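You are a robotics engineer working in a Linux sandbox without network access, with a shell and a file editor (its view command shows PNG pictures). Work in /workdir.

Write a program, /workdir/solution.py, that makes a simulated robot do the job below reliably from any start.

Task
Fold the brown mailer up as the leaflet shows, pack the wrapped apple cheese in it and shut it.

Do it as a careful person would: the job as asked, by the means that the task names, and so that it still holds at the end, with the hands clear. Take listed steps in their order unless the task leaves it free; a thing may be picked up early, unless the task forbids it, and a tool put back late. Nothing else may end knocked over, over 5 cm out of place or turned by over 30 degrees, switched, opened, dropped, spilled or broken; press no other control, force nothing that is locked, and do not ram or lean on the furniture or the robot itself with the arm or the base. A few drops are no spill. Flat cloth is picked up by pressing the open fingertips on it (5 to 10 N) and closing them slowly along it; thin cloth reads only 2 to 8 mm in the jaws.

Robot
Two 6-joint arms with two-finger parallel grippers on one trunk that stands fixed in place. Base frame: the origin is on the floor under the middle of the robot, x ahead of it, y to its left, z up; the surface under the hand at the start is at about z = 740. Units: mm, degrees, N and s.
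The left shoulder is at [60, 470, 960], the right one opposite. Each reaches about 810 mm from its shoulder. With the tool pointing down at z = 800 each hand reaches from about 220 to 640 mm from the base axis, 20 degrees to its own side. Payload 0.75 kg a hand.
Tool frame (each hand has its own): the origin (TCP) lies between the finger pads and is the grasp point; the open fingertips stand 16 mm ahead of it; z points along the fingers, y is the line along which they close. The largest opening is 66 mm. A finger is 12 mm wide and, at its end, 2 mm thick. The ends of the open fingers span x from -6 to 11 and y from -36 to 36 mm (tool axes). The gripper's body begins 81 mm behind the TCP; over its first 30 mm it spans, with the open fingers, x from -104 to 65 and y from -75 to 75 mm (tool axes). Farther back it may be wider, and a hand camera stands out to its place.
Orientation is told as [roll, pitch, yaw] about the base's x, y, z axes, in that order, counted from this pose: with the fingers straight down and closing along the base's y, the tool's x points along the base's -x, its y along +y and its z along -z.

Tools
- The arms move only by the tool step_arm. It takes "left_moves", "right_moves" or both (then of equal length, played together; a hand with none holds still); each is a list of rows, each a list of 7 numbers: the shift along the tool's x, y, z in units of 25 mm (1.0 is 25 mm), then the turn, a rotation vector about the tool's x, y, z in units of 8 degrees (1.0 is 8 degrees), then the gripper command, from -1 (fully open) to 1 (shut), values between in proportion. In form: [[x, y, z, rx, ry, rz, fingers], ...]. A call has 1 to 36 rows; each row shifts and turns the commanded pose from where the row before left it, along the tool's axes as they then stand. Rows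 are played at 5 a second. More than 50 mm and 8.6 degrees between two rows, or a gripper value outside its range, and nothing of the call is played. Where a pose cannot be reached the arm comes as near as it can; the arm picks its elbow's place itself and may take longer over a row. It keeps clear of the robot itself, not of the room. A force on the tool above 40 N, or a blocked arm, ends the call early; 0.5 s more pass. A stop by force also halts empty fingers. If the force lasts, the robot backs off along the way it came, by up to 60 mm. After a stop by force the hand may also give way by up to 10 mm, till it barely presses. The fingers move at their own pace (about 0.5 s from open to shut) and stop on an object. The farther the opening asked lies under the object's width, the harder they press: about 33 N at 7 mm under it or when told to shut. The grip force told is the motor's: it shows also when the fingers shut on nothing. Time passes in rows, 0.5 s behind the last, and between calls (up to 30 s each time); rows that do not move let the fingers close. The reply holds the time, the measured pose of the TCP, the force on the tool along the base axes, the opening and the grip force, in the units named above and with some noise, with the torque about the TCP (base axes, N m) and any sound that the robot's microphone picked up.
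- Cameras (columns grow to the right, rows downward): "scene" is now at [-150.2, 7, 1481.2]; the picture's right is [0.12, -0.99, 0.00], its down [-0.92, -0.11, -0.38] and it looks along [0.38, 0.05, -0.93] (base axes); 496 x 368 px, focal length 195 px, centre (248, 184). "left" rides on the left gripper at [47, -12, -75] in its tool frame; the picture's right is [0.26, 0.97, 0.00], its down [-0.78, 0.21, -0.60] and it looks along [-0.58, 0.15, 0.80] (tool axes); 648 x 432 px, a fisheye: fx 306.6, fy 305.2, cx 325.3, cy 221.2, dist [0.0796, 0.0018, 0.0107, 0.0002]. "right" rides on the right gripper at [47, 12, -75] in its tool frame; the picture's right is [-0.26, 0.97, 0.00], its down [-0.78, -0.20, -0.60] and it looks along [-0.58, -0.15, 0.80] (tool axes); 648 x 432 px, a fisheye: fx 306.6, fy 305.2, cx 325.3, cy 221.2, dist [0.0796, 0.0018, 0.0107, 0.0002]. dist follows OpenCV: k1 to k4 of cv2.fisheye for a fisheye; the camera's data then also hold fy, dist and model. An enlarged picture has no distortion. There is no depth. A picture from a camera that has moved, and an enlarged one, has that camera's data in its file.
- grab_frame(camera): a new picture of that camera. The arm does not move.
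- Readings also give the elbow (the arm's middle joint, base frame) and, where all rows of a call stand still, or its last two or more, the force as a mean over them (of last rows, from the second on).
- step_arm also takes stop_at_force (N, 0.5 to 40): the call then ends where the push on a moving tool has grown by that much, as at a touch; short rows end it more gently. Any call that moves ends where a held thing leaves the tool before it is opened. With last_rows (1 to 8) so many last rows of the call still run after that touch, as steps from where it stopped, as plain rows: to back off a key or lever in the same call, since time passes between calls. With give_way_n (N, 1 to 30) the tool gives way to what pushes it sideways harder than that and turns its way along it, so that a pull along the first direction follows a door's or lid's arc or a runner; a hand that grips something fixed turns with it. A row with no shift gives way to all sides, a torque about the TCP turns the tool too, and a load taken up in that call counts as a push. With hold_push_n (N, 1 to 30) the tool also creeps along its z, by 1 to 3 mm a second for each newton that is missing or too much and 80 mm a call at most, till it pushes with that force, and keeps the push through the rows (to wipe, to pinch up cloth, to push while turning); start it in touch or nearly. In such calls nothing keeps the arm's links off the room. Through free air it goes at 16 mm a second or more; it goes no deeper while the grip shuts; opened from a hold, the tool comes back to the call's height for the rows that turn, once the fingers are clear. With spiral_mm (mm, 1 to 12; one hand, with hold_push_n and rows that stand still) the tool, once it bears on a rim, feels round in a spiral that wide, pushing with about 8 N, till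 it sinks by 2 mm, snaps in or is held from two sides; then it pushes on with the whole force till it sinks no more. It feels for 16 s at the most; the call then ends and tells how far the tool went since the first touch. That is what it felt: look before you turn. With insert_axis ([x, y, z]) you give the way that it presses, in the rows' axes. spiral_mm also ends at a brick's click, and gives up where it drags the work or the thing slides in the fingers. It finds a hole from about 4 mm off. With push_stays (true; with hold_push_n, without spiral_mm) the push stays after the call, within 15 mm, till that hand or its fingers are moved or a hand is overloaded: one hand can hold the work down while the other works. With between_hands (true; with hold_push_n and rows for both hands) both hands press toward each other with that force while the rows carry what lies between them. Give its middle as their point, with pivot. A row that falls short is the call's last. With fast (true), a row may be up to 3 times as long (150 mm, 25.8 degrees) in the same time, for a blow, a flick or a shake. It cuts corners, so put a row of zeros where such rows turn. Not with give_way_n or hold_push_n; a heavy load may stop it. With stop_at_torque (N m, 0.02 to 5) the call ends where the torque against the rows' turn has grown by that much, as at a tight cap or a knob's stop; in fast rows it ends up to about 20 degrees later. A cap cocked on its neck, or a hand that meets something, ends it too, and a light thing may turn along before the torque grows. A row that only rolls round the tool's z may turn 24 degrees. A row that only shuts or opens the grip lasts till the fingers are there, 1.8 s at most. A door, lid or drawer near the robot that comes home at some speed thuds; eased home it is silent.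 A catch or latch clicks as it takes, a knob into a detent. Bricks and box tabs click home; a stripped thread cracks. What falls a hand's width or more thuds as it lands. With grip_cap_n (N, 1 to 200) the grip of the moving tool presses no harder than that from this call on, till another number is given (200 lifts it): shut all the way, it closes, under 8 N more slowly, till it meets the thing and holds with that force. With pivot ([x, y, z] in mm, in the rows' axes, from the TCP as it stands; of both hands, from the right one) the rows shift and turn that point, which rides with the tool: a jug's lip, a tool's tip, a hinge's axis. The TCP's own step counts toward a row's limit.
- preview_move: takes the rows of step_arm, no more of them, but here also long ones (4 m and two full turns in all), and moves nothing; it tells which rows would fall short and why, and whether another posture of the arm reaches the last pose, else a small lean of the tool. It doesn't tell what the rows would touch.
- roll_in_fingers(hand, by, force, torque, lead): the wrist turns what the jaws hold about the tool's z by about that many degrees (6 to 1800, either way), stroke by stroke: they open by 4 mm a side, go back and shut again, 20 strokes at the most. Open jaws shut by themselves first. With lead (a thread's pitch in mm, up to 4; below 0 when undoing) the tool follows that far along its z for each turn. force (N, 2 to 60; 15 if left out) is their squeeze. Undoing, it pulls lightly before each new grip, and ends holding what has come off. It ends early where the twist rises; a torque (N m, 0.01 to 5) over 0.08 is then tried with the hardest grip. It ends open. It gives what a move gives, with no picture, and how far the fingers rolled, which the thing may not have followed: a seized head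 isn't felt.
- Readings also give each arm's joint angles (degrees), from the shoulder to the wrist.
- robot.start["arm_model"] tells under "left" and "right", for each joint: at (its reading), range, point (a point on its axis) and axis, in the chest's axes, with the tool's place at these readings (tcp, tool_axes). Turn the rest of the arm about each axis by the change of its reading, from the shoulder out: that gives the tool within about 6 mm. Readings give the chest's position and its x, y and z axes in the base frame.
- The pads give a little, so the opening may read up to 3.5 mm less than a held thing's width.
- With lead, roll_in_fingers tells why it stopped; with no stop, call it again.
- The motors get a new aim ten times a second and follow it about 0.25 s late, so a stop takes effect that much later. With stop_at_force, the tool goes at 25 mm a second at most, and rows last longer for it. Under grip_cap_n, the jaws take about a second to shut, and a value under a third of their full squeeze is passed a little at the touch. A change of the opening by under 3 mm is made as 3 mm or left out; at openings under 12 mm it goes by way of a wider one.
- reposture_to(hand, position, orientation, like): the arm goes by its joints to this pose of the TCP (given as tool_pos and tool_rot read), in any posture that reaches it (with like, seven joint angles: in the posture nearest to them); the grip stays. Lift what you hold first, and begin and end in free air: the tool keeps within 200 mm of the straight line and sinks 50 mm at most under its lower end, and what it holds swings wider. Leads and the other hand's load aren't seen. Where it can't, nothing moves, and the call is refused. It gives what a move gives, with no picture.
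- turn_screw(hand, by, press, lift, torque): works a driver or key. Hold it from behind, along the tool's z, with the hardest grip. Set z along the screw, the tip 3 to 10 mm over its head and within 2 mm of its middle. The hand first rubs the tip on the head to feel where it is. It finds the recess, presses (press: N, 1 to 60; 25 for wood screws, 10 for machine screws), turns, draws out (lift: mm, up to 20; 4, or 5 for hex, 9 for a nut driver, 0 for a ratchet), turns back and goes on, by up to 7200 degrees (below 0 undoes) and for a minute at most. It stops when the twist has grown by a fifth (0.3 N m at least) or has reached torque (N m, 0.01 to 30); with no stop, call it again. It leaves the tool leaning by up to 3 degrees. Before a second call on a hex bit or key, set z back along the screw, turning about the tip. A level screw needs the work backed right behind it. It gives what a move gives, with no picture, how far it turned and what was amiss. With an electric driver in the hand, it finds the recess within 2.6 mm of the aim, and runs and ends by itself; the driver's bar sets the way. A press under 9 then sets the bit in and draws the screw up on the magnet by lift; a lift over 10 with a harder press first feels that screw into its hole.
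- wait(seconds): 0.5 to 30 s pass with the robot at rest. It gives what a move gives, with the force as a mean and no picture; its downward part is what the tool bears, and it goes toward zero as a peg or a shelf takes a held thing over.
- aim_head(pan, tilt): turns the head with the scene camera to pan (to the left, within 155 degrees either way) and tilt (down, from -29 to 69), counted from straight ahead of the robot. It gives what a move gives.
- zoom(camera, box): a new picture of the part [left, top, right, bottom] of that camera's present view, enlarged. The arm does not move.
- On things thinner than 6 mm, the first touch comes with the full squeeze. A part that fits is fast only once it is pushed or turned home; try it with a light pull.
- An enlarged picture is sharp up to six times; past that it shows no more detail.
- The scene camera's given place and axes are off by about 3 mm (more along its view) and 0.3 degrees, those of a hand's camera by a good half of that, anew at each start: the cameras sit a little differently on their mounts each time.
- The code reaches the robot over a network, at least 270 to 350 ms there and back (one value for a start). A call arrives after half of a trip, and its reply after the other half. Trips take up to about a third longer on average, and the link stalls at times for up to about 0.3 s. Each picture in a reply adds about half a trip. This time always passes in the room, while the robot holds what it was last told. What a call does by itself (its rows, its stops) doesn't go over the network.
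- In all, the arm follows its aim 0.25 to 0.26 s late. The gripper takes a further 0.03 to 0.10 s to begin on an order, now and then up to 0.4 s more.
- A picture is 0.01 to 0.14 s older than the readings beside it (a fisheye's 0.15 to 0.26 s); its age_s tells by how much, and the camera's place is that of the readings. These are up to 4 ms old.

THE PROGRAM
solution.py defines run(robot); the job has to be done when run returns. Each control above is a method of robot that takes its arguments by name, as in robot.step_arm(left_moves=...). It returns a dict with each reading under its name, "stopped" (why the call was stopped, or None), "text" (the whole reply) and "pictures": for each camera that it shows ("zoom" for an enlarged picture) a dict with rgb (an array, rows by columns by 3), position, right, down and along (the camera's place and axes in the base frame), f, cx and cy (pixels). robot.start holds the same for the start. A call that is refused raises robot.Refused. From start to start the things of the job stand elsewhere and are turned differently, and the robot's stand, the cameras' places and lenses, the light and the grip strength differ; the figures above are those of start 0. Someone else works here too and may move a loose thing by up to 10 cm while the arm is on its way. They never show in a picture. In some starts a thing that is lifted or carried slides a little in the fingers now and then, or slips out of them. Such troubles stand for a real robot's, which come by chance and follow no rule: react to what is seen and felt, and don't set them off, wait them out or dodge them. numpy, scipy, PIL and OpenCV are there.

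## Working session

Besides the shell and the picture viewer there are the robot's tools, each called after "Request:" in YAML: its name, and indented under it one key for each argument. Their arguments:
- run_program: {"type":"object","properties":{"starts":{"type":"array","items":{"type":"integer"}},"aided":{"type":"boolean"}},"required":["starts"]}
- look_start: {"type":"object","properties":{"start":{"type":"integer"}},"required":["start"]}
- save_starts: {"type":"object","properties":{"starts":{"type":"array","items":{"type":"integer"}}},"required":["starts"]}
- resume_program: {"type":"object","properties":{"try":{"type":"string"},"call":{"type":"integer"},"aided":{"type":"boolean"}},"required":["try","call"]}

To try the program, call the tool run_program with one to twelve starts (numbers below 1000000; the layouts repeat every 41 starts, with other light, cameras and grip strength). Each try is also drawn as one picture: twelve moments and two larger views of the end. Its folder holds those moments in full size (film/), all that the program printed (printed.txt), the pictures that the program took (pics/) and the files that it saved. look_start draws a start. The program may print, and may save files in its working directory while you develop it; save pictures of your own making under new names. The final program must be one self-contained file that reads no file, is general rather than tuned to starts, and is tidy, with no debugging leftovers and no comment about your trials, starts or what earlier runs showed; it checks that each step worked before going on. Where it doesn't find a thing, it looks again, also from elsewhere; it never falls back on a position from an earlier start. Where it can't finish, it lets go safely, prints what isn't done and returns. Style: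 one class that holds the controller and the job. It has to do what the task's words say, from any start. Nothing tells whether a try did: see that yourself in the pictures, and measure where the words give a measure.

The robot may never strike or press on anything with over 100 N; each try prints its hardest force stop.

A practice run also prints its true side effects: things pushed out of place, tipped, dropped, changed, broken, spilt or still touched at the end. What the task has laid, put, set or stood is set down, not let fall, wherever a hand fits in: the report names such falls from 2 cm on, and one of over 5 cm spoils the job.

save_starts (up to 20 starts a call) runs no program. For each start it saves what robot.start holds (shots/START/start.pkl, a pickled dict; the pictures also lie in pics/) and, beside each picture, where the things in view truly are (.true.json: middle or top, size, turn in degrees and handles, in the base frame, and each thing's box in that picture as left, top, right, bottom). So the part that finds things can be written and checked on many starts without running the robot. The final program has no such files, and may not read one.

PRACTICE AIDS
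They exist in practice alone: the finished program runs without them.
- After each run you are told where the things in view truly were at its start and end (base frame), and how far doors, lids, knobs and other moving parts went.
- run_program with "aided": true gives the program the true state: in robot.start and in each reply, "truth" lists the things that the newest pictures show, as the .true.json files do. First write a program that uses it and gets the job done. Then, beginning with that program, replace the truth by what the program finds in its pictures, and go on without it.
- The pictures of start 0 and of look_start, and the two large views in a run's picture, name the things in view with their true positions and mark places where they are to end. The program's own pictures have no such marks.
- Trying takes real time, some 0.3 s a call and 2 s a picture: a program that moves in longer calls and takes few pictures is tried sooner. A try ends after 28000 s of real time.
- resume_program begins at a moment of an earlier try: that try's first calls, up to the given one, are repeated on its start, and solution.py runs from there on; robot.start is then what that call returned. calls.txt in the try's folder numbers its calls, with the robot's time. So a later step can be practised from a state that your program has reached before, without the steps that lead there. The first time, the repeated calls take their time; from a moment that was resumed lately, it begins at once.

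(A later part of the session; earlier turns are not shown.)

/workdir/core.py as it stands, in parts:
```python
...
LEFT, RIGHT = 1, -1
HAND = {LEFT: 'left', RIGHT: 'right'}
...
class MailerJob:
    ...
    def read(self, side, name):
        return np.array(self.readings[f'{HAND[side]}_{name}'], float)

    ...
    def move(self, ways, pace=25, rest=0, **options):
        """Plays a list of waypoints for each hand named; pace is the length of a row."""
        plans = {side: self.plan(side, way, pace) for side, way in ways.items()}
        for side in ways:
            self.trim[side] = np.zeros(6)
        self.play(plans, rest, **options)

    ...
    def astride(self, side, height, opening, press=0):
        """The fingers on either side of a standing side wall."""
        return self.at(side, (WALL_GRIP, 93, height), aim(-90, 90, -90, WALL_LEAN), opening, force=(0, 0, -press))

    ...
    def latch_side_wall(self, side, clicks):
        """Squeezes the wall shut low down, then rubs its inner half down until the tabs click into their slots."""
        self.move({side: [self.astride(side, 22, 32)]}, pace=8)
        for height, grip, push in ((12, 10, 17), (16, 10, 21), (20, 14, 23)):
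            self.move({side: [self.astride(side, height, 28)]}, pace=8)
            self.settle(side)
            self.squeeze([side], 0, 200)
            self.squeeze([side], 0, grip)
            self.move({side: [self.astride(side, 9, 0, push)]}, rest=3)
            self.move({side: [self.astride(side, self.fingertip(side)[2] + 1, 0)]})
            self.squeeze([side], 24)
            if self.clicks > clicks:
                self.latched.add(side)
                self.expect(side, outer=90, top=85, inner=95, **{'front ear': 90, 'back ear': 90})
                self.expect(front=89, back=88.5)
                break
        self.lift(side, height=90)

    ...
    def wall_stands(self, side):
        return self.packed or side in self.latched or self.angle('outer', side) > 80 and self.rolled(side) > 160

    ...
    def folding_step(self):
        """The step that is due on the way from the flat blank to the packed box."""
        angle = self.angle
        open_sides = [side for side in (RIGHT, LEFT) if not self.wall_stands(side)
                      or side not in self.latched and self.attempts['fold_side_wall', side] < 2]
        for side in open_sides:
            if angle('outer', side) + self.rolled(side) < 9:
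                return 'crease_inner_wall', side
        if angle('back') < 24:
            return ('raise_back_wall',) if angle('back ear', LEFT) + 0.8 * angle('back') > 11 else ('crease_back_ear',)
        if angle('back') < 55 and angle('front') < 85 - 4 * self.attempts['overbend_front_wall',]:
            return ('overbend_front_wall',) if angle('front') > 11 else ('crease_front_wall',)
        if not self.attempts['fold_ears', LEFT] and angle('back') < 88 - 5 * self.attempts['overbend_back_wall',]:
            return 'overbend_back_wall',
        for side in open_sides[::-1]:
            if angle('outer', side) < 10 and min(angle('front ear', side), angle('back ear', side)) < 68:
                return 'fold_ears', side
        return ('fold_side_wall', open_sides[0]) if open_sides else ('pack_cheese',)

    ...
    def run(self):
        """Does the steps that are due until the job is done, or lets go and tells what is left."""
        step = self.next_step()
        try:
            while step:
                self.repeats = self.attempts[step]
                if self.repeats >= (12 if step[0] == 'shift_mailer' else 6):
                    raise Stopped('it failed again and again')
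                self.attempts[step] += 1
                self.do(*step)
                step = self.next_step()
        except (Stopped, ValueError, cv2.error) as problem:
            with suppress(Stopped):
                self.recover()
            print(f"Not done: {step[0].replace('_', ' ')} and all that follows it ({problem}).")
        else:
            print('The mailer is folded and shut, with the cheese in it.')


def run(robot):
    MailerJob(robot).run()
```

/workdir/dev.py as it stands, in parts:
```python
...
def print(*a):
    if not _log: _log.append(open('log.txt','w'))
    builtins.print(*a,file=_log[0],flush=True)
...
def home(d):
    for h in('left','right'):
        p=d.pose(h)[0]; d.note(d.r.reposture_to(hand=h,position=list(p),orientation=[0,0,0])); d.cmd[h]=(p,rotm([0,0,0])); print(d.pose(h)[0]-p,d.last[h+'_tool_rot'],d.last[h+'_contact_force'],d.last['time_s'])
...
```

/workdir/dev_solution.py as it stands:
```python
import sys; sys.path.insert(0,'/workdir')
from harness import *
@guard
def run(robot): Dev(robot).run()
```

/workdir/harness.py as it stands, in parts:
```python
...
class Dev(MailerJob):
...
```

```bash
cd /workdir && python3 - <<'E'
s=open('core.py').read()
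def rep(a,b):
    global s
    assert s.count(a)==1,(a,s.count(a))
    s=s.replace(a,b)
rep("""        self.move({side: [self.astride(side, 22, 32)]}, pace=8)
        for height, grip, push in ((12, 10, 17), (16, 10, 21), (20, 14, 23)):
""","""        self.move({side: [self.astride(side, 22, 32)]}, pace=8)
        self.attempts['latch_side_wall', side] += 1
        for height, grip, push in ((12, 10, 17), (16, 10, 21), (20, 14, 23)):
""")
rep("""        angle = self.angle
        open_sides = [side for side in (RIGHT, LEFT) if not self.wall_stands(side)
                      or side not in self.latched and self.attempts['fold_side_wall', side] < 2]
""","""        angle, rubbed = self.angle, {side: self.attempts['latch_side_wall', side] for side in (RIGHT, LEFT)}
        open_sides = [side for side in sorted(rubbed, key=rubbed.get)
                      if not self.wall_stands(side) or side not in self.latched and rubbed[side] < 3]
""")
rep("""        else:
            print('The mailer is folded and shut, with the cheese in it.')
""","""        else:
            print('The mailer is folded and shut, with the cheese in it.')
            for side in HAND.keys() - self.latched:
                print(f'Not done: the tabs of the {HAND[side]} wall were not heard to click home.')
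""")
open('core.py','w').write(s)
E
grep -n "==" runs/089_start40/log.txt | sed -n 1,40p; sed -n '/== fold_side_wall: call 362/,$p' runs/089_start40/log.txt | head -5; cat runs/090_start40/log.txt | cut -c1-220 | tail -45
```

```text
3:== get_ready: call 9 t 12.0 383.1 163.7 3.6
11:== clear_cheese: call 30 t 48.6 383.2 163.8 3.6
25:== place_blank: call 63 t 96.0 304.0 32.3 1.9
28:== calibrate: call 93 t 130.4 304.4 32.1 1.9
38:== crease_inner_wall: call 108 t 165.9 303.9 35.2 1.4
48:== crease_inner_wall: call 126 t 205.0 302.8 34.5 1.3
58:== crease_inner_wall: call 141 t 240.8 302.7 35.4 1.6
68:== crease_back_ear: call 159 t 279.2 301.8 38.4 1.2
78:== raise_back_wall: call 183 t 335.8 304.9 43.0 -0.1
89:== shift_mailer: call 204 t 373.5 395.7 3.8 0.5
101:== crease_front_wall: call 224 t 418.1 393.5 2.9 -0.3
116:== overbend_front_wall: call 253 t 498.8 396.1 4.5 -0.7
131:== overbend_back_wall: call 281 t 577.5 396.1 7.2 -0.1
158:== fold_ears: call 320 t 658.8 397.4 9.2 -0.3
185:== fold_ears: call 362 t 741.4 398.0 8.3 -0.2
207:== fold_side_wall: call 412 t 844.1 398.3 8.0 -0.2
229:== fold_side_wall: call 464 t 949.5 398.3 7.7 -0.2
251:== fold_side_wall: call 515 t 1052.1 398.5 7.6 -0.2
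293:== fold_side_wall: call 589 t 1207.0 397.4 5.7 -0.5
324:== fold_side_wall: call 640 t 1326.9 397.8 6.3 -1.0
334:== pack_cheese: call 658 t 1368.2 391.3 4.4 -1.4
349:== fold_wings: call 677 t 1416.8 389.9 10.3 -1.7
357:== crease_tuck: call 690 t 1454.9 393.6 11.5 -1.6
367:== shut_lid: call 713 t 1509.7 393.8 11.4 -1.7
475 r tip [-32.1 105.4   4.1] err [-1.1 -0.3  0.1] F [0.3 0.1 1.5] w 24.0 [-32.1  81.4   3.9] squeeze 24 0.1
   ang 478 {Lback ear: 91, Linner: 16, Lfront ear: 83, back: 84, front: 84, Rfront ear: 90, Rinner: 101, Rtop: 78, Router: 90, Rback ear: 90} [395.0, 4.0, 741.0] 0.0 0
== fold_side_wall: call 481 t 1000.9 395.8 8.8 0.1
>> fold_side_wall 1
486 r tip [-19.1  33.4   1.9] err [-2.  -1.3 -0.9] F [-3.5 -4.6 13.4] w 0.0 [-19.1  33.4   1.9] go
487 r tip [-18.8  32.9   2.4] err [0.3 0.4 0.5] F [ 2.3  2.7 26.8] w 0.0 pressed
489 l tip [ -9.4 214.2   6.5] err [ 0.7  1.3 -0.5] F [-4.2  2.8  3. ] w 66.0 [ -9.3 181.2  63.7] raise_side_wall
490 l tip [-10.2 192.5  55.1] err [-0.4 -1.3  0.5] F [ 0.2  1.3 -5.5] w 66.0 [-10.6 157.6 111.1] swing
491 l tip [ -9.6 155.8  92.7] err [ 0.3 -1.7  1.3] F [-1.   2.8 -6.2] w 66.0 [-10.  119.7 147.9] swing
492 l tip [-10.8 131.  103.7] err [-0.8 -3.3  1. ] F [-0.4  2.5 -4.4] w 66.0 [-11.   93.9 158.4] swing
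493 l tip [-10.  118.1 108.1] err [-0.3 -3.7  1.9] F [-5.7  5.3  0.9] w 66.0 [-10.5  80.6 162.4] swing
494 l tip [-11.5 105.9 107.7] err [-1.6 -3.  -0.4] F [-5.6  5.1  2.2] w 66.0 [-11.8  68.  161.7] swing
495 l tip [-10.3  93.4 108.2] err [-0.4 -2.6 -0.2] F [-5.2  4.7  2.1] w 66.0 [-10.5  55.1 161.9] swing
496 l tip [-10.7  81.6 107.5] err [-0.9 -1.6  0.3] F [-5.2  6.   3.1] w 66.0 [-11.1  42.8 160.9] swing
498 l tip [-10.6 180.5  72.3] err [-0.5  0.8 -0.2] F [ 2.2 -1.6  3.7] w 66.0 [-10.4 145.  128. ] swing
502 l tip [-14.6 133.2  48.7] err [ 1.3 -1.8  0.7] F [-4.6  5.7  1. ] w 14.1 [-14.5 146.9  45.2] crease_wall_top
503 l tip [-14.1 138.6  47.8] err [ 1.8 -1.3  1.1] F [-3.   3.8  6.3] w 4.0 [-14.1 142.4  46.8] squeeze 0 9.2
504 l tip [-13.6 138.9  48.1] err [ 2.3 -1.8  1.6] F [-3.   4.6  6.7] w 2.4 [-13.6 141.2  47.5] squeeze 0 32.8
505 l tip [-13.2 158.   11.1] err [ 2.7 -1.1 -0.5] F [-2.4  6.9  5.7] w 2.9 [-13.2 160.5  12.6] crease_wall_top
506 l tip [-13.6 146.6  40. ] err [ 2.3  0.7 -2.7] F [ 8.7 -8.9 -1.3] w 2.2 [-13.6 148.7  40.8] crease_wall_top
507 l tip [-14.8 137.7  36.1] err [ 1.2  2.2 -2.9] F [ 6.5 -8.  -4.5] w 24.2 [-14.8 160.5  44.3] squeeze 24 0.1
   ang 509 {Louter: 29, Ltop: 54, Lback ear: 91, Linner: 18, Lfront ear: 84, back: 84, front: 84, Rfront ear: 90, Rinner: 101, Rtop: 78, Router: 90, Rback ear: 90} [395.0, 4.0, 741.0] 0.0 0
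511 l tip [-29.3 108.7  38.9] err [ 1.9  3.  -2.4] F [-0.4  2.8 -4.8] w 59.6 [-28.9  67.3  81.8] roll_side_wall
   ! 512 stopped in row 9 (left hand): the held thing left the tool; the commanded pose is now the measured one
514 l tip [-29.5  99.5  29.3] err [ 1.4 -2.2  1.7] F [-3.4  5.4  2.6] w 47.5 [-29.4  53.4  41.1] roll
517 l tip [-29.6  94.7  27.5] err [ 1.1 -6.4  7.8] F [ 4.4 -8.4  2.2] w 19.8 [-29.7  74.9  27. ] roll
518 l tip [-30.3 108.3  21.9] err [ 0.6 -0.6 -0.1] F [ 5.4 -8.6 -4.1] w 31.9 [-30.5  76.4  22. ] latch_side_wall
519 l tip [-29.6 108.8  10.5] err [ 1.5  2.  -1.5] F [-0.2  0.4  4.9] w 27.5 [-29.4  81.3  10.5] latch_side_wall
523 l tip [-30.5  95.3  13.6] err [ 0.5 -1.6  1.6] F [ 4.2 -5.6 -0.2] w 8.1 [-30.5  87.2  13.7] squeeze 0 32.7
524 l tip [-30.4  97.2  13.5] err [ 0.6 -0.1  1.5] F [-0.3 -0.6  0.3] w 8.8 [-30.4  88.4  13.5] squeeze 0 11.9
   ! 525 ['heard: click, click']
525 l tip [-32.3  99.4   4.9] err [-1.2  1.9 -4.1] F [-0.1 -0.1 17.5] w 9.0 [-32.3  90.4   4.9] latch_side_wall
527 l tip [-31.2 107.7   4.9] err [-0.1  2.7 -1. ] F [-2.1  3.7  6.7] w 23.8 [-31.1  83.9   4.8] squeeze 24 0.0
   ang 530 {Louter: 90, Ltop: 81, Lback ear: 90, Linner: 99, Lfront ear: 90, back: 87, front: 87, Rfront ear: 90, Rinner: 100, Rtop: 79, Router: 90, Rback ear: 90} [393.0, 3.0, 741.0] 0.0 0
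== fold_side_wall: call 533 t 1123.0 394.1 7.6 -0.1
>> pack_cheese
543 r tip [195.5 353.    7. ] err [-1.8 -1.9 -3.1] F [-4.6 -1.   3.3] w 64.0 [196.  289.    6.7] grasp_cheese
544 r tip [196.3 348.4   5.3] err [-1.1 -1.9 -4.8] F [-2.8 -0.1  2.8] w 55.0 [196.7 293.4   5.1] squeeze 0 6.0
545 r tip [ 12.7 213.3  23.1] err [-0.7  1.6 -0.9] F [-4.4 -3.8 -0.7] w 55.0 [-42.3 213.4  23.2] pack_cheese
546 r tip [27.   0.5 31.6] err [-0.1 -0.7 -2.8] F [-0.2  0.1  0.5] w 55.0 [-27.3   0.8  22.9] pack_cheese
547 r tip [26.2  1.9 16.1] err [-1.  -2.1 -1.2] F [-2.2 -2.9  7.3] w 55.0 [-28.1   2.3   7.5] pack_cheese
548 r tip [30.8  2.3 16.7] err [-0.4 -2.5 -1.2] F [-0.4 -1.2  0.4] w 63.1 [-31.6   2.7   6.9] squeeze 63 0.0
550 r tip [ 15.8 189.9 127.2] err [-0.7  0.1 -2.8] F [-1.6 -1.  -0.8] w 66.0 [-49.4 190.1 117.2] squeeze 66.0 0.0
   ang 552 {Louter: 90, Ltop: 81, Lback ear: 90, Linner: 99, Lfront ear: 90, back: 87, front: 87, Rfront ear: 90, Rinner: 100, Rtop: 79, Router: 90, Rback ear: 90} [388.0, 2.0, 741.0] -1.0 0
== pack_cheese: call 553 t 1168.8 388.9 6.7 -1.2
```

```bash
cd /workdir && cat runs/090_start40/log.txt | cut -c1-200 | grep -n "latch\|squeeze\|ang\|heard\|==" | head -48; cat > solution.py <<'E'
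import sys; sys.path.insert(0,'/workdir')
from harness import *
@guard
def run(robot):
    d=Dev(robot,'089_start40'); d.until='pack_cheese'; d.run()
E
export OMP_NUM_THREADS=1; timeout 300 python3 dr.py 304 {} 400 | tail -5
```

```text
15:388 r tip [-11.1 138.7  44.3] err [ 4.7  3.1 -1.9] F [-0.5 -1.5  0.3] w 0.0 [-11.1 138.7  44.3] squeeze 0 3.4
16:389 r tip [-11.2 138.4  44.3] err [ 4.6  3.3 -1.9] F [-1.1 -0.8  1.9] w 0.0 [-11.2 138.4  44.3] squeeze 0 2.7
19:392 r tip [-16.9 135.8  37.2] err [-0.9 -0.1 -1.8] F [-0.8 -1.5  0.3] w 24.0 [-16.9 158.4  45.4] squeeze 24 0.1
20:   ang 394 {Lback ear: 91, Linner: 16, Lfront ear: 83, back: 76, front: 86, Rfront ear: 83, Rinner: 33, Router: 8, Rback ear: 88} [397.0, 2.0, 741.0] 0.0 0
22:   ang 408 {Lback ear: 91, Linner: 16, Lfront ear: 83, back: 76, front: 86, Rfront ear: 83, Rinner: 33, Router: 8, Rback ear: 88} [397.0, 3.0, 741.0] 0.0 0
23:== fold_side_wall: call 411 t 844.5 397.9 7.9 -0.1
37:438 r tip [-12.5 138.3  47.7] err [3.4 1.1 0.8] F [-5.  -6.6  5.4] w 5.1 [-12.5 143.2  46.4] squeeze 0 7.5
38:439 r tip [-12.3 139.   48. ] err [3.6 1.6 1.5] F [-5.1 -6.2  5.3] w 2.6 [-12.3 141.5  47.4] squeeze 0 32.7
41:442 r tip [-12.2 137.8  37.5] err [ 3.7 -2.1 -1.5] F [-0.8 -1.   0.3] w 24.2 [-12.4 160.5  45.9] squeeze 24 0.0
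42:   ang 444 {Lback ear: 91, Linner: 16, Lfront ear: 83, back: 77, front: 86, Rfront ear: 83, Rinner: 23, Rtop: 56, Router: 27, Rback ear: 88} [398.0, 1.0, 741.0] 0.0 0
46:451 r tip [-32.6 105.7  24.4] err [-1.6  3.1  2.6] F [ 3.9  7.4 -3.5] w 31.9 [-32.6  73.8  24.7] latch_side_wall
47:452 r tip [-32.7 106.5  14.2] err [-1.7  0.2  2.2] F [-3.7 -4.9  7. ] w 27.3 [-32.8  79.2  14.1] latch_side_wall
48:454 r tip [-31.1  97.7  10.9] err [-0.1 -0.6 -1.1] F [-1.5 -1.2  7.2] w 8.1 [-31.1  89.6  10.9] squeeze 0 32.5
49:455 r tip [-31.1  97.9  10.9] err [-0.1 -0.6 -1.1] F [-2.9 -1.2  5.9] w 8.6 [-31.1  89.3  10.9] squeeze 0 11.7
50:456 r tip [-32.   97.8   3.4] err [-0.9 -0.4 -5.6] F [ 1.7  2.8 16.8] w 8.8 [-32.   89.    3.4] latch_side_wall
51:458 r tip [-31.3 105.4   3.6] err [-0.3 -0.2 -0.8] F [0.9 0.1 0.1] w 24.2 [-31.3  81.2   3.5] squeeze 24 0.5
52:459 r tip [-33.  108.8  14.7] err [-2.  -2.1 -1.4] F [ 5.3  8.2 -5.2] w 27.3 [-33.2  81.5  14.5] latch_side_wall
53:462 r tip [-32.6  96.7  15.8] err [-1.6  0.5 -0.1] F [2.6 3.9 0.2] w 8.4 [-32.7  88.3  15.9] squeeze 0 33.0
54:463 r tip [-31.7  97.1  16.7] err [-0.8  0.2  0.7] F [2.1 3.5 0.3] w 8.8 [-31.8  88.3  16.7] squeeze 0 11.8
55:464 r tip [-34.4 101.9   3.4] err [-3.2 -4.1 -5.7] F [ 0.1  0.6 29.6] w 9.0 [-34.4  92.9   3.2] latch_side_wall
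56:466 r tip [-33.4 107.7   4. ] err [-2.3 -2.5 -0.4] F [0.9 0.1 0.8] w 24.0 [-33.3  83.7   3.8] squeeze 24 0.1
57:467 r tip [-33.7 109.6  17.5] err [-2.4 -2.4 -2.7] F [ 0.3  0.  -4.4] w 27.9 [-33.5  81.7  17.1] latch_side_wall
58:471 r tip [-32.9  98.   17.4] err [-1.8 -0.8 -2.6] F [-3.8 -3.5  4. ] w 8.1 [-32.9  89.9  17.3] squeeze 0 33.4
59:472 r tip [-33.1  98.5  17.4] err [-1.9 -1.1 -2.6] F [-2.3 -2.7  2.8] w 8.6 [-33.1  89.9  17.3] squeeze 0 15.0
60:473 r tip [-33.7  98.8   2.9] err [-2.5 -1.3 -6.1] F [-3.7 -3.8 26.5] w 8.8 [-33.6  90.    2.8] latch_side_wall
61:475 r tip [-32.1 105.4   4.1] err [-1.1 -0.3  0.1] F [0.3 0.1 1.5] w 24.0 [-32.1  81.4   3.9] squeeze 24 0.1
62:   ang 478 {Lback ear: 91, Linner: 16, Lfront ear: 83, back: 84, front: 84, Rfront ear: 90, Rinner: 101, Rtop: 78, Router: 90, Rback ear: 90} [395.0, 4.0, 741.0] 0.0 0
63:== fold_side_wall: call 481 t 1000.9 395.8 8.8 0.1
77:503 l tip [-14.1 138.6  47.8] err [ 1.8 -1.3  1.1] F [-3.   3.8  6.3] w 4.0 [-14.1 142.4  46.8] squeeze 0 9.2
78:504 l tip [-13.6 138.9  48.1] err [ 2.3 -1.8  1.6] F [-3.   4.6  6.7] w 2.4 [-13.6 141.2  47.5] squeeze 0 32.8
81:507 l tip [-14.8 137.7  36.1] err [ 1.2  2.2 -2.9] F [ 6.5 -8.  -4.5] w 24.2 [-14.8 160.5  44.3] squeeze 24 0.1
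82:   ang 509 {Louter: 29, Ltop: 54, Lback ear: 91, Linner: 18, Lfront ear: 84, back: 84, front: 84, Rfront ear: 90, Rinner: 101, Rtop: 78, Router: 90, Rback ear: 90} [395.0, 4.0, 741.0] 0.0 0
87:518 l tip [-30.3 108.3  21.9] err [ 0.6 -0.6 -0.1] F [ 5.4 -8.6 -4.1] w 31.9 [-30.5  76.4  22. ] latch_side_wall
88:519 l tip [-29.6 108.8  10.5] err [ 1.5  2.  -1.5] F [-0.2  0.4  4.9] w 27.5 [-29.4  81.3  10.5] latch_side_wall
89:523 l tip [-30.5  95.3  13.6] err [ 0.5 -1.6  1.6] F [ 4.2 -5.6 -0.2] w 8.1 [-30.5  87.2  13.7] squeeze 0 32.7
90:524 l tip [-30.4  97.2  13.5] err [ 0.6 -0.1  1.5] F [-0.3 -0.6  0.3] w 8.8 [-30.4  88.4  13.5] squeeze 0 11.9
91:   ! 525 ['heard: click, click']
92:525 l tip [-32.3  99.4   4.9] err [-1.2  1.9 -4.1] F [-0.1 -0.1 17.5] w 9.0 [-32.3  90.4   4.9] latch_side_wall
93:527 l tip [-31.2 107.7   4.9] err [-0.1  2.7 -1. ] F [-2.1  3.7  6.7] w 23.8 [-31.1  83.9   4.8] squeeze 24 0.0
94:   ang 530 {Louter: 90, Ltop: 81, Lback ear: 90, Linner: 99, Lfront ear: 90, back: 87, front: 87, Rfront ear: 90, Rinner: 100, Rtop: 79, Router: 90, Rback ear: 90} [393.0, 3.0, 741.0] 0.0 0
95:== fold_side_wall: call 533 t 1123.0 394.1 7.6 -0.1
98:544 r tip [196.3 348.4   5.3] err [-1.1 -1.9 -4.8] F [-2.8 -0.1  2.8] w 55.0 [196.7 293.4   5.1] squeeze 0 6.0
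102:548 r tip [30.8  2.3 16.7] err [-0.4 -2.5 -1.2] F [-0.4 -1.2  0.4] w 63.1 [-31.6   2.7   6.9] squeeze 63 0.0
103:550 r tip [ 15.8 189.9 127.2] err [-0.7  0.1 -2.8] F [-1.6 -1.  -0.8] w 66.0 [-49.4 190.1 117.2] squeeze 66.0 0.0
104:   ang 552 {Louter: 90, Ltop: 81, Lback ear: 90, Linner: 99, Lfront ear: 90, back: 87, front: 87, Rfront ear: 90, Rinner: 100, Rtop: 79, Router: 90, Rback ear: 90} [388.0, 2.0, 741.0] -1.0 0
105:== pack_cheese: call 553 t 1168.8 388.9 6.7 -1.2
crease_tuck () 55 rows q5min [52. 49.] |q4,q6|max [120. 115.] 
shut_lid () 113 rows q5min [41. 36.] |q4,q6|max [144.  91.] 
The mailer is folded and shut, with the cheese in it.
Not done: the tabs of the left wall were not heard to click home.
Not done: the tabs of the right wall were not heard to click home.
```

Request:
resume_program:
  try: "089_start40"
  call: 362
  aided: true

```text
start 40: the program ran to its end; ended at 1031 s after 133 calls; force stops 0; side effects: none; picture: runs/093_start40/film.png
truly, at the start (base frame, mm): brown mailer middle [382.0, 159.0, 741.0], turned -86.0 degrees; wrapped apple cheese middle [418.0, -226.0, 756.0], turned -94.0 degrees; brown mailer inside top [386.0, 160.0, 743.0], turned -86.0 degrees; brown mailer left outer wall middle [374.0, 289.0, 741.0], turned to 0.0 degrees (shut 90.0, open 0.0); brown mailer left wall top middle [372.0, 324.0, 741.0], turned to 0.0 degrees (shut 90.0, open 0.0); brown mailer left back ear middle [466.0, 287.0, 741.0], turned to 0.0 degrees (shut 90.0, open 0.0); brown mailer left inner wall middle [369.0, 358.0, 741.0], turned to 0.0 degrees (shut 90.0, open 0.0); brown mailer left front ear middle [283.0, 276.0, 741.0], turned to -0.0 degrees (shut 90.0, open 0.0); brown mailer back wall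 middle [475.0, 165.0, 741.0], turned to -0.0 degrees (shut 90.0, open 0.0); brown mailer left lid wing middle [560.0, 281.0, 741.0], turned to 0.0 degrees (shut 90.0, open 0.0); brown mailer front wall middle [289.0, 154.0, 741.0], turned to 0.0 degrees (shut 90.0, open 0.0); brown mailer lid middle [566.0, 171.0, 741.0], turned to 0.0 degrees (shut 90.0, open 0.0); brown mailer right front ear middle [298.0, 31.0, 741.0], turned to -0.0 degrees (shut 90.0, open 0.0); brown mailer right inner wall middle [394.0, -39.0, 741.0], turned to 0.0 degrees (shut 90.0, open 0.0); brown mailer right wall top middle [392.0, -5.0, 741.0], turned to 0.0 degrees (shut 90.0, open 0.0); brown mailer right outer wall middle [390.0, 30.0, 741.0], turned to 0.0 degrees (shut 90.0, open 0.0)
truly, at the end (base frame, mm): brown mailer middle [383.0, 8.0, 741.0], turned -91.0 degrees; wrapped apple cheese middle [386.0, 9.0, 759.0], turned 0.0 degrees; brown mailer inside top [387.0, 8.0, 743.0], turned -91.0 degrees; brown mailer right lid wing middle [447.0, -104.0, 865.0], turned to -0.0 degrees (shut 90.0, open 0.0); brown mailer left lid wing middle [451.0, 117.0, 865.0], turned to 0.2 degrees (shut 90.0, open 0.0); brown mailer right wall top middle [382.0, -87.0, 805.0], turned to 80.8 degrees (shut 90.0, open 0.0); brown mailer left wall top middle [385.0, 103.0, 805.0], turned to 80.6 degrees (shut 90.0, open 0.0); brown mailer right outer wall middle [382.0, -91.0, 773.0], turned to 89.6 degrees (shut 90.0, open 0.0); brown mailer left outer wall middle [385.0, 106.0, 773.0], turned to 89.6 degrees (shut 90.0, open 0.0); brown mailer right back ear middle [416.0, -88.0, 772.0], turned to 89.5 degrees (shut 90.0, open 0.0); brown mailer right inner wall middle [382.0, -83.0, 775.0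], turned to 98.5 degrees (shut 90.0, open 0.0); brown mailer right front ear middle [347.0, -87.0, 772.0], turned to 89.5 degrees (shut 90.0, open 0.0); brown mailer left inner wall middle [385.0, 99.0, 775.0], turned to 98.7 degrees (shut 90.0, open 0.0); brown mailer left back ear middle [420.0, 103.0, 772.0], turned to 89.5 degrees (shut 90.0, open 0.0); brown mailer left front ear middle [350.0, 104.0, 772.0], turned to 89.5 degrees (shut 90.0, open 0.0); brown mailer lid middle [449.0, 7.0, 864.0], turned to -1.5 degrees (shut 90.0, open 0.0)
truly, parts that move: brown mailer left outer wall turns from 90 (shut) to 0 (open) degrees: 0 at the start, 0 to 90.2 on the way, 89.6 at the end; brown mailer left wall top turns from 90 (shut) to 0 (open) degrees: 0 at the start, 0 to 107.7 on the way, 80.6 at the end; brown mailer left back ear turns from 90 (shut) to 0 (open) degrees: 0 at the start, 0 to 91.3 on the way, 89.5 at the end; brown mailer left inner wall turns from 90 (shut) to 0 (open) degrees: 0 at the start, 0 to 106.3 on the way, 98.7 at the end; brown mailer left front ear turns from 90 (shut) to 0 (open) degrees: -0 at the start, -0 to 89.7 on the way, 89.5 at the end; brown mailer back wall turns from 90 (shut) to 0 (open) degrees: -0 at the start, -0 to 89 on the way, 88.6 at the end; brown mailer left lid wing turns from 90 (shut) to 0 (open) degrees: 0 at the start, 0 to 0.2 on the way, 0.2 at the end; brown mailer front wall turns from 90 (shut) to 0 (open) degrees: 0 at the start, 0 to 88.9 on the way, 88.9 at the end
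```

```bash
cd /workdir && cat runs/093_start40/log.txt | cut -c1-200 | grep "latch\|squeeze 24\|ang\|heard\|==\|>>"
```

```text
>> fold_side_wall -1
391 r tip [-11.6 137.2  37.3] err [ 4.2 -1.7 -1.8] F [-0.7 -0.8 -0.6] w 24.2 [-11.8 160.   45.4] squeeze 24 0.2
   ang 393 {Lback ear: 91, Linner: 16, Lfront ear: 83, back: 76, front: 85, Rfront ear: 83, Rinner: 19, Rtop: 57, Router: 31, Rback ear: 88} [397.0, 3.0, 741.0] 0.0 0
400 r tip [-29.2 106.9  23. ] err [1.6 2.5 1.2] F [ 3.   4.7 -0.4] w 33.0 [-29.4  73.9  23.3] latch_side_wall
401 r tip [-28.9 106.3  15.6] err [1.9 0.8 3.7] F [-0.3 -0.1  7.5] w 28.4 [-29.   77.9  15.9] latch_side_wall
407 r tip [-30.1  96.    3.6] err [ 0.9  1.4 -5.4] F [ 3.3  2.6 12.3] w 8.8 [-30.1  87.2   3.6] latch_side_wall
409 r tip [-30.3 102.9   3.7] err [ 0.6  2.1 -0.9] F [-1.  -2.3  1.8] w 24.0 [-30.3  78.9   3.7] squeeze 24 0.0
410 r tip [-31.5 104.8  17.6] err [-0.4  1.6  1.6] F [ 1.4  1.  -4.8] w 26.8 [-31.4  78.   17.6] latch_side_wall
   ! 416 ['heard: click, click']
416 r tip [-32.9  96.9   4.8] err [-1.9  0.5 -4.1] F [ 4.6  5.2 20.1] w 9.0 [-32.9  87.9   4.9] latch_side_wall
418 r tip [-33.5 104.6   3.9] err [-2.4  0.5 -1.9] F [0.1 0.1 0.1] w 24.0 [-33.4  80.6   3.9] squeeze 24 0.0
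   ang 421 {Lback ear: 91, Linner: 16, Lfront ear: 83, back: 88, front: 88, Rfront ear: 90, Rinner: 98, Rtop: 81, Router: 90, Rback ear: 90} [391.0, 5.0, 741.0] -1.0 0
== fold_side_wall: call 424 t 873.8 391.5 10.3 -0.6
>> fold_side_wall 1
453 l tip [-15.6 136.   39.7] err [0.3 0.6 0.6] F [ 6.7 -7.5 -3.9] w 24.2 [-15.7 158.8  47.8] squeeze 24 0.1
   ang 455 {Louter: 31, Ltop: 60, Lback ear: 91, Linner: 16, Lfront ear: 84, back: 88, front: 88, Rfront ear: 90, Rinner: 98, Rtop: 81, Router: 90, Rback ear: 90} [390.0, 6.0, 741.0] 0.0 0
462 l tip [-31.6 108.   21.8] err [-0.7 -1.  -0.2] F [ 4.9 -7.1 -3.8] w 31.9 [-31.8  76.1  21.7] latch_side_wall
463 l tip [-29.8 105.7  14.3] err [ 1.1 -0.9  2.3] F [ 0.1 -2.   8.9] w 27.3 [-29.8  78.4  14.4] latch_side_wall
   ! 469 ['heard: click, click']
469 l tip [-30.9 100.4  10.6] err [0.2 3.1 1.6] F [-2.4  2.2 30.2] w 8.4 [-30.9  92.   10.5] latch_side_wall
471 l tip [-32.1 110.2  11.8] err [-0.9  4.9  0.1] F [ 2.1 -2.  -3.8] w 24.2 [-31.9  86.   11.5] squeeze 24 0.1
   ang 474 {Louter: 90, Ltop: 81, Lback ear: 90, Linner: 99, Lfront ear: 90, back: 89, front: 89, Rfront ear: 90, Rinner: 98, Rtop: 81, Router: 90, Rback ear: 90} [390.0, 10.0, 741.0] 0.0 0
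== fold_side_wall: call 477 t 989.1 391.0 14.4 -0.4
>> pack_cheese
   ang 494 {Louter: 90, Ltop: 81, Lback ear: 90, Linner: 99, Lfront ear: 90, back: 89, front: 89, Rfront ear: 90, Rinner: 98, Rtop: 81, Router: 90, Rback ear: 90} [383.0, 8.0, 741.0] -1.0 0
== pack_cheese: call 495 t 1031.3 384.3 12.7 -1.0
```

```bash
cd /workdir && cp core.py core_v7.py && cp dev_solution.py solution.py
```

```text
(no output)
```

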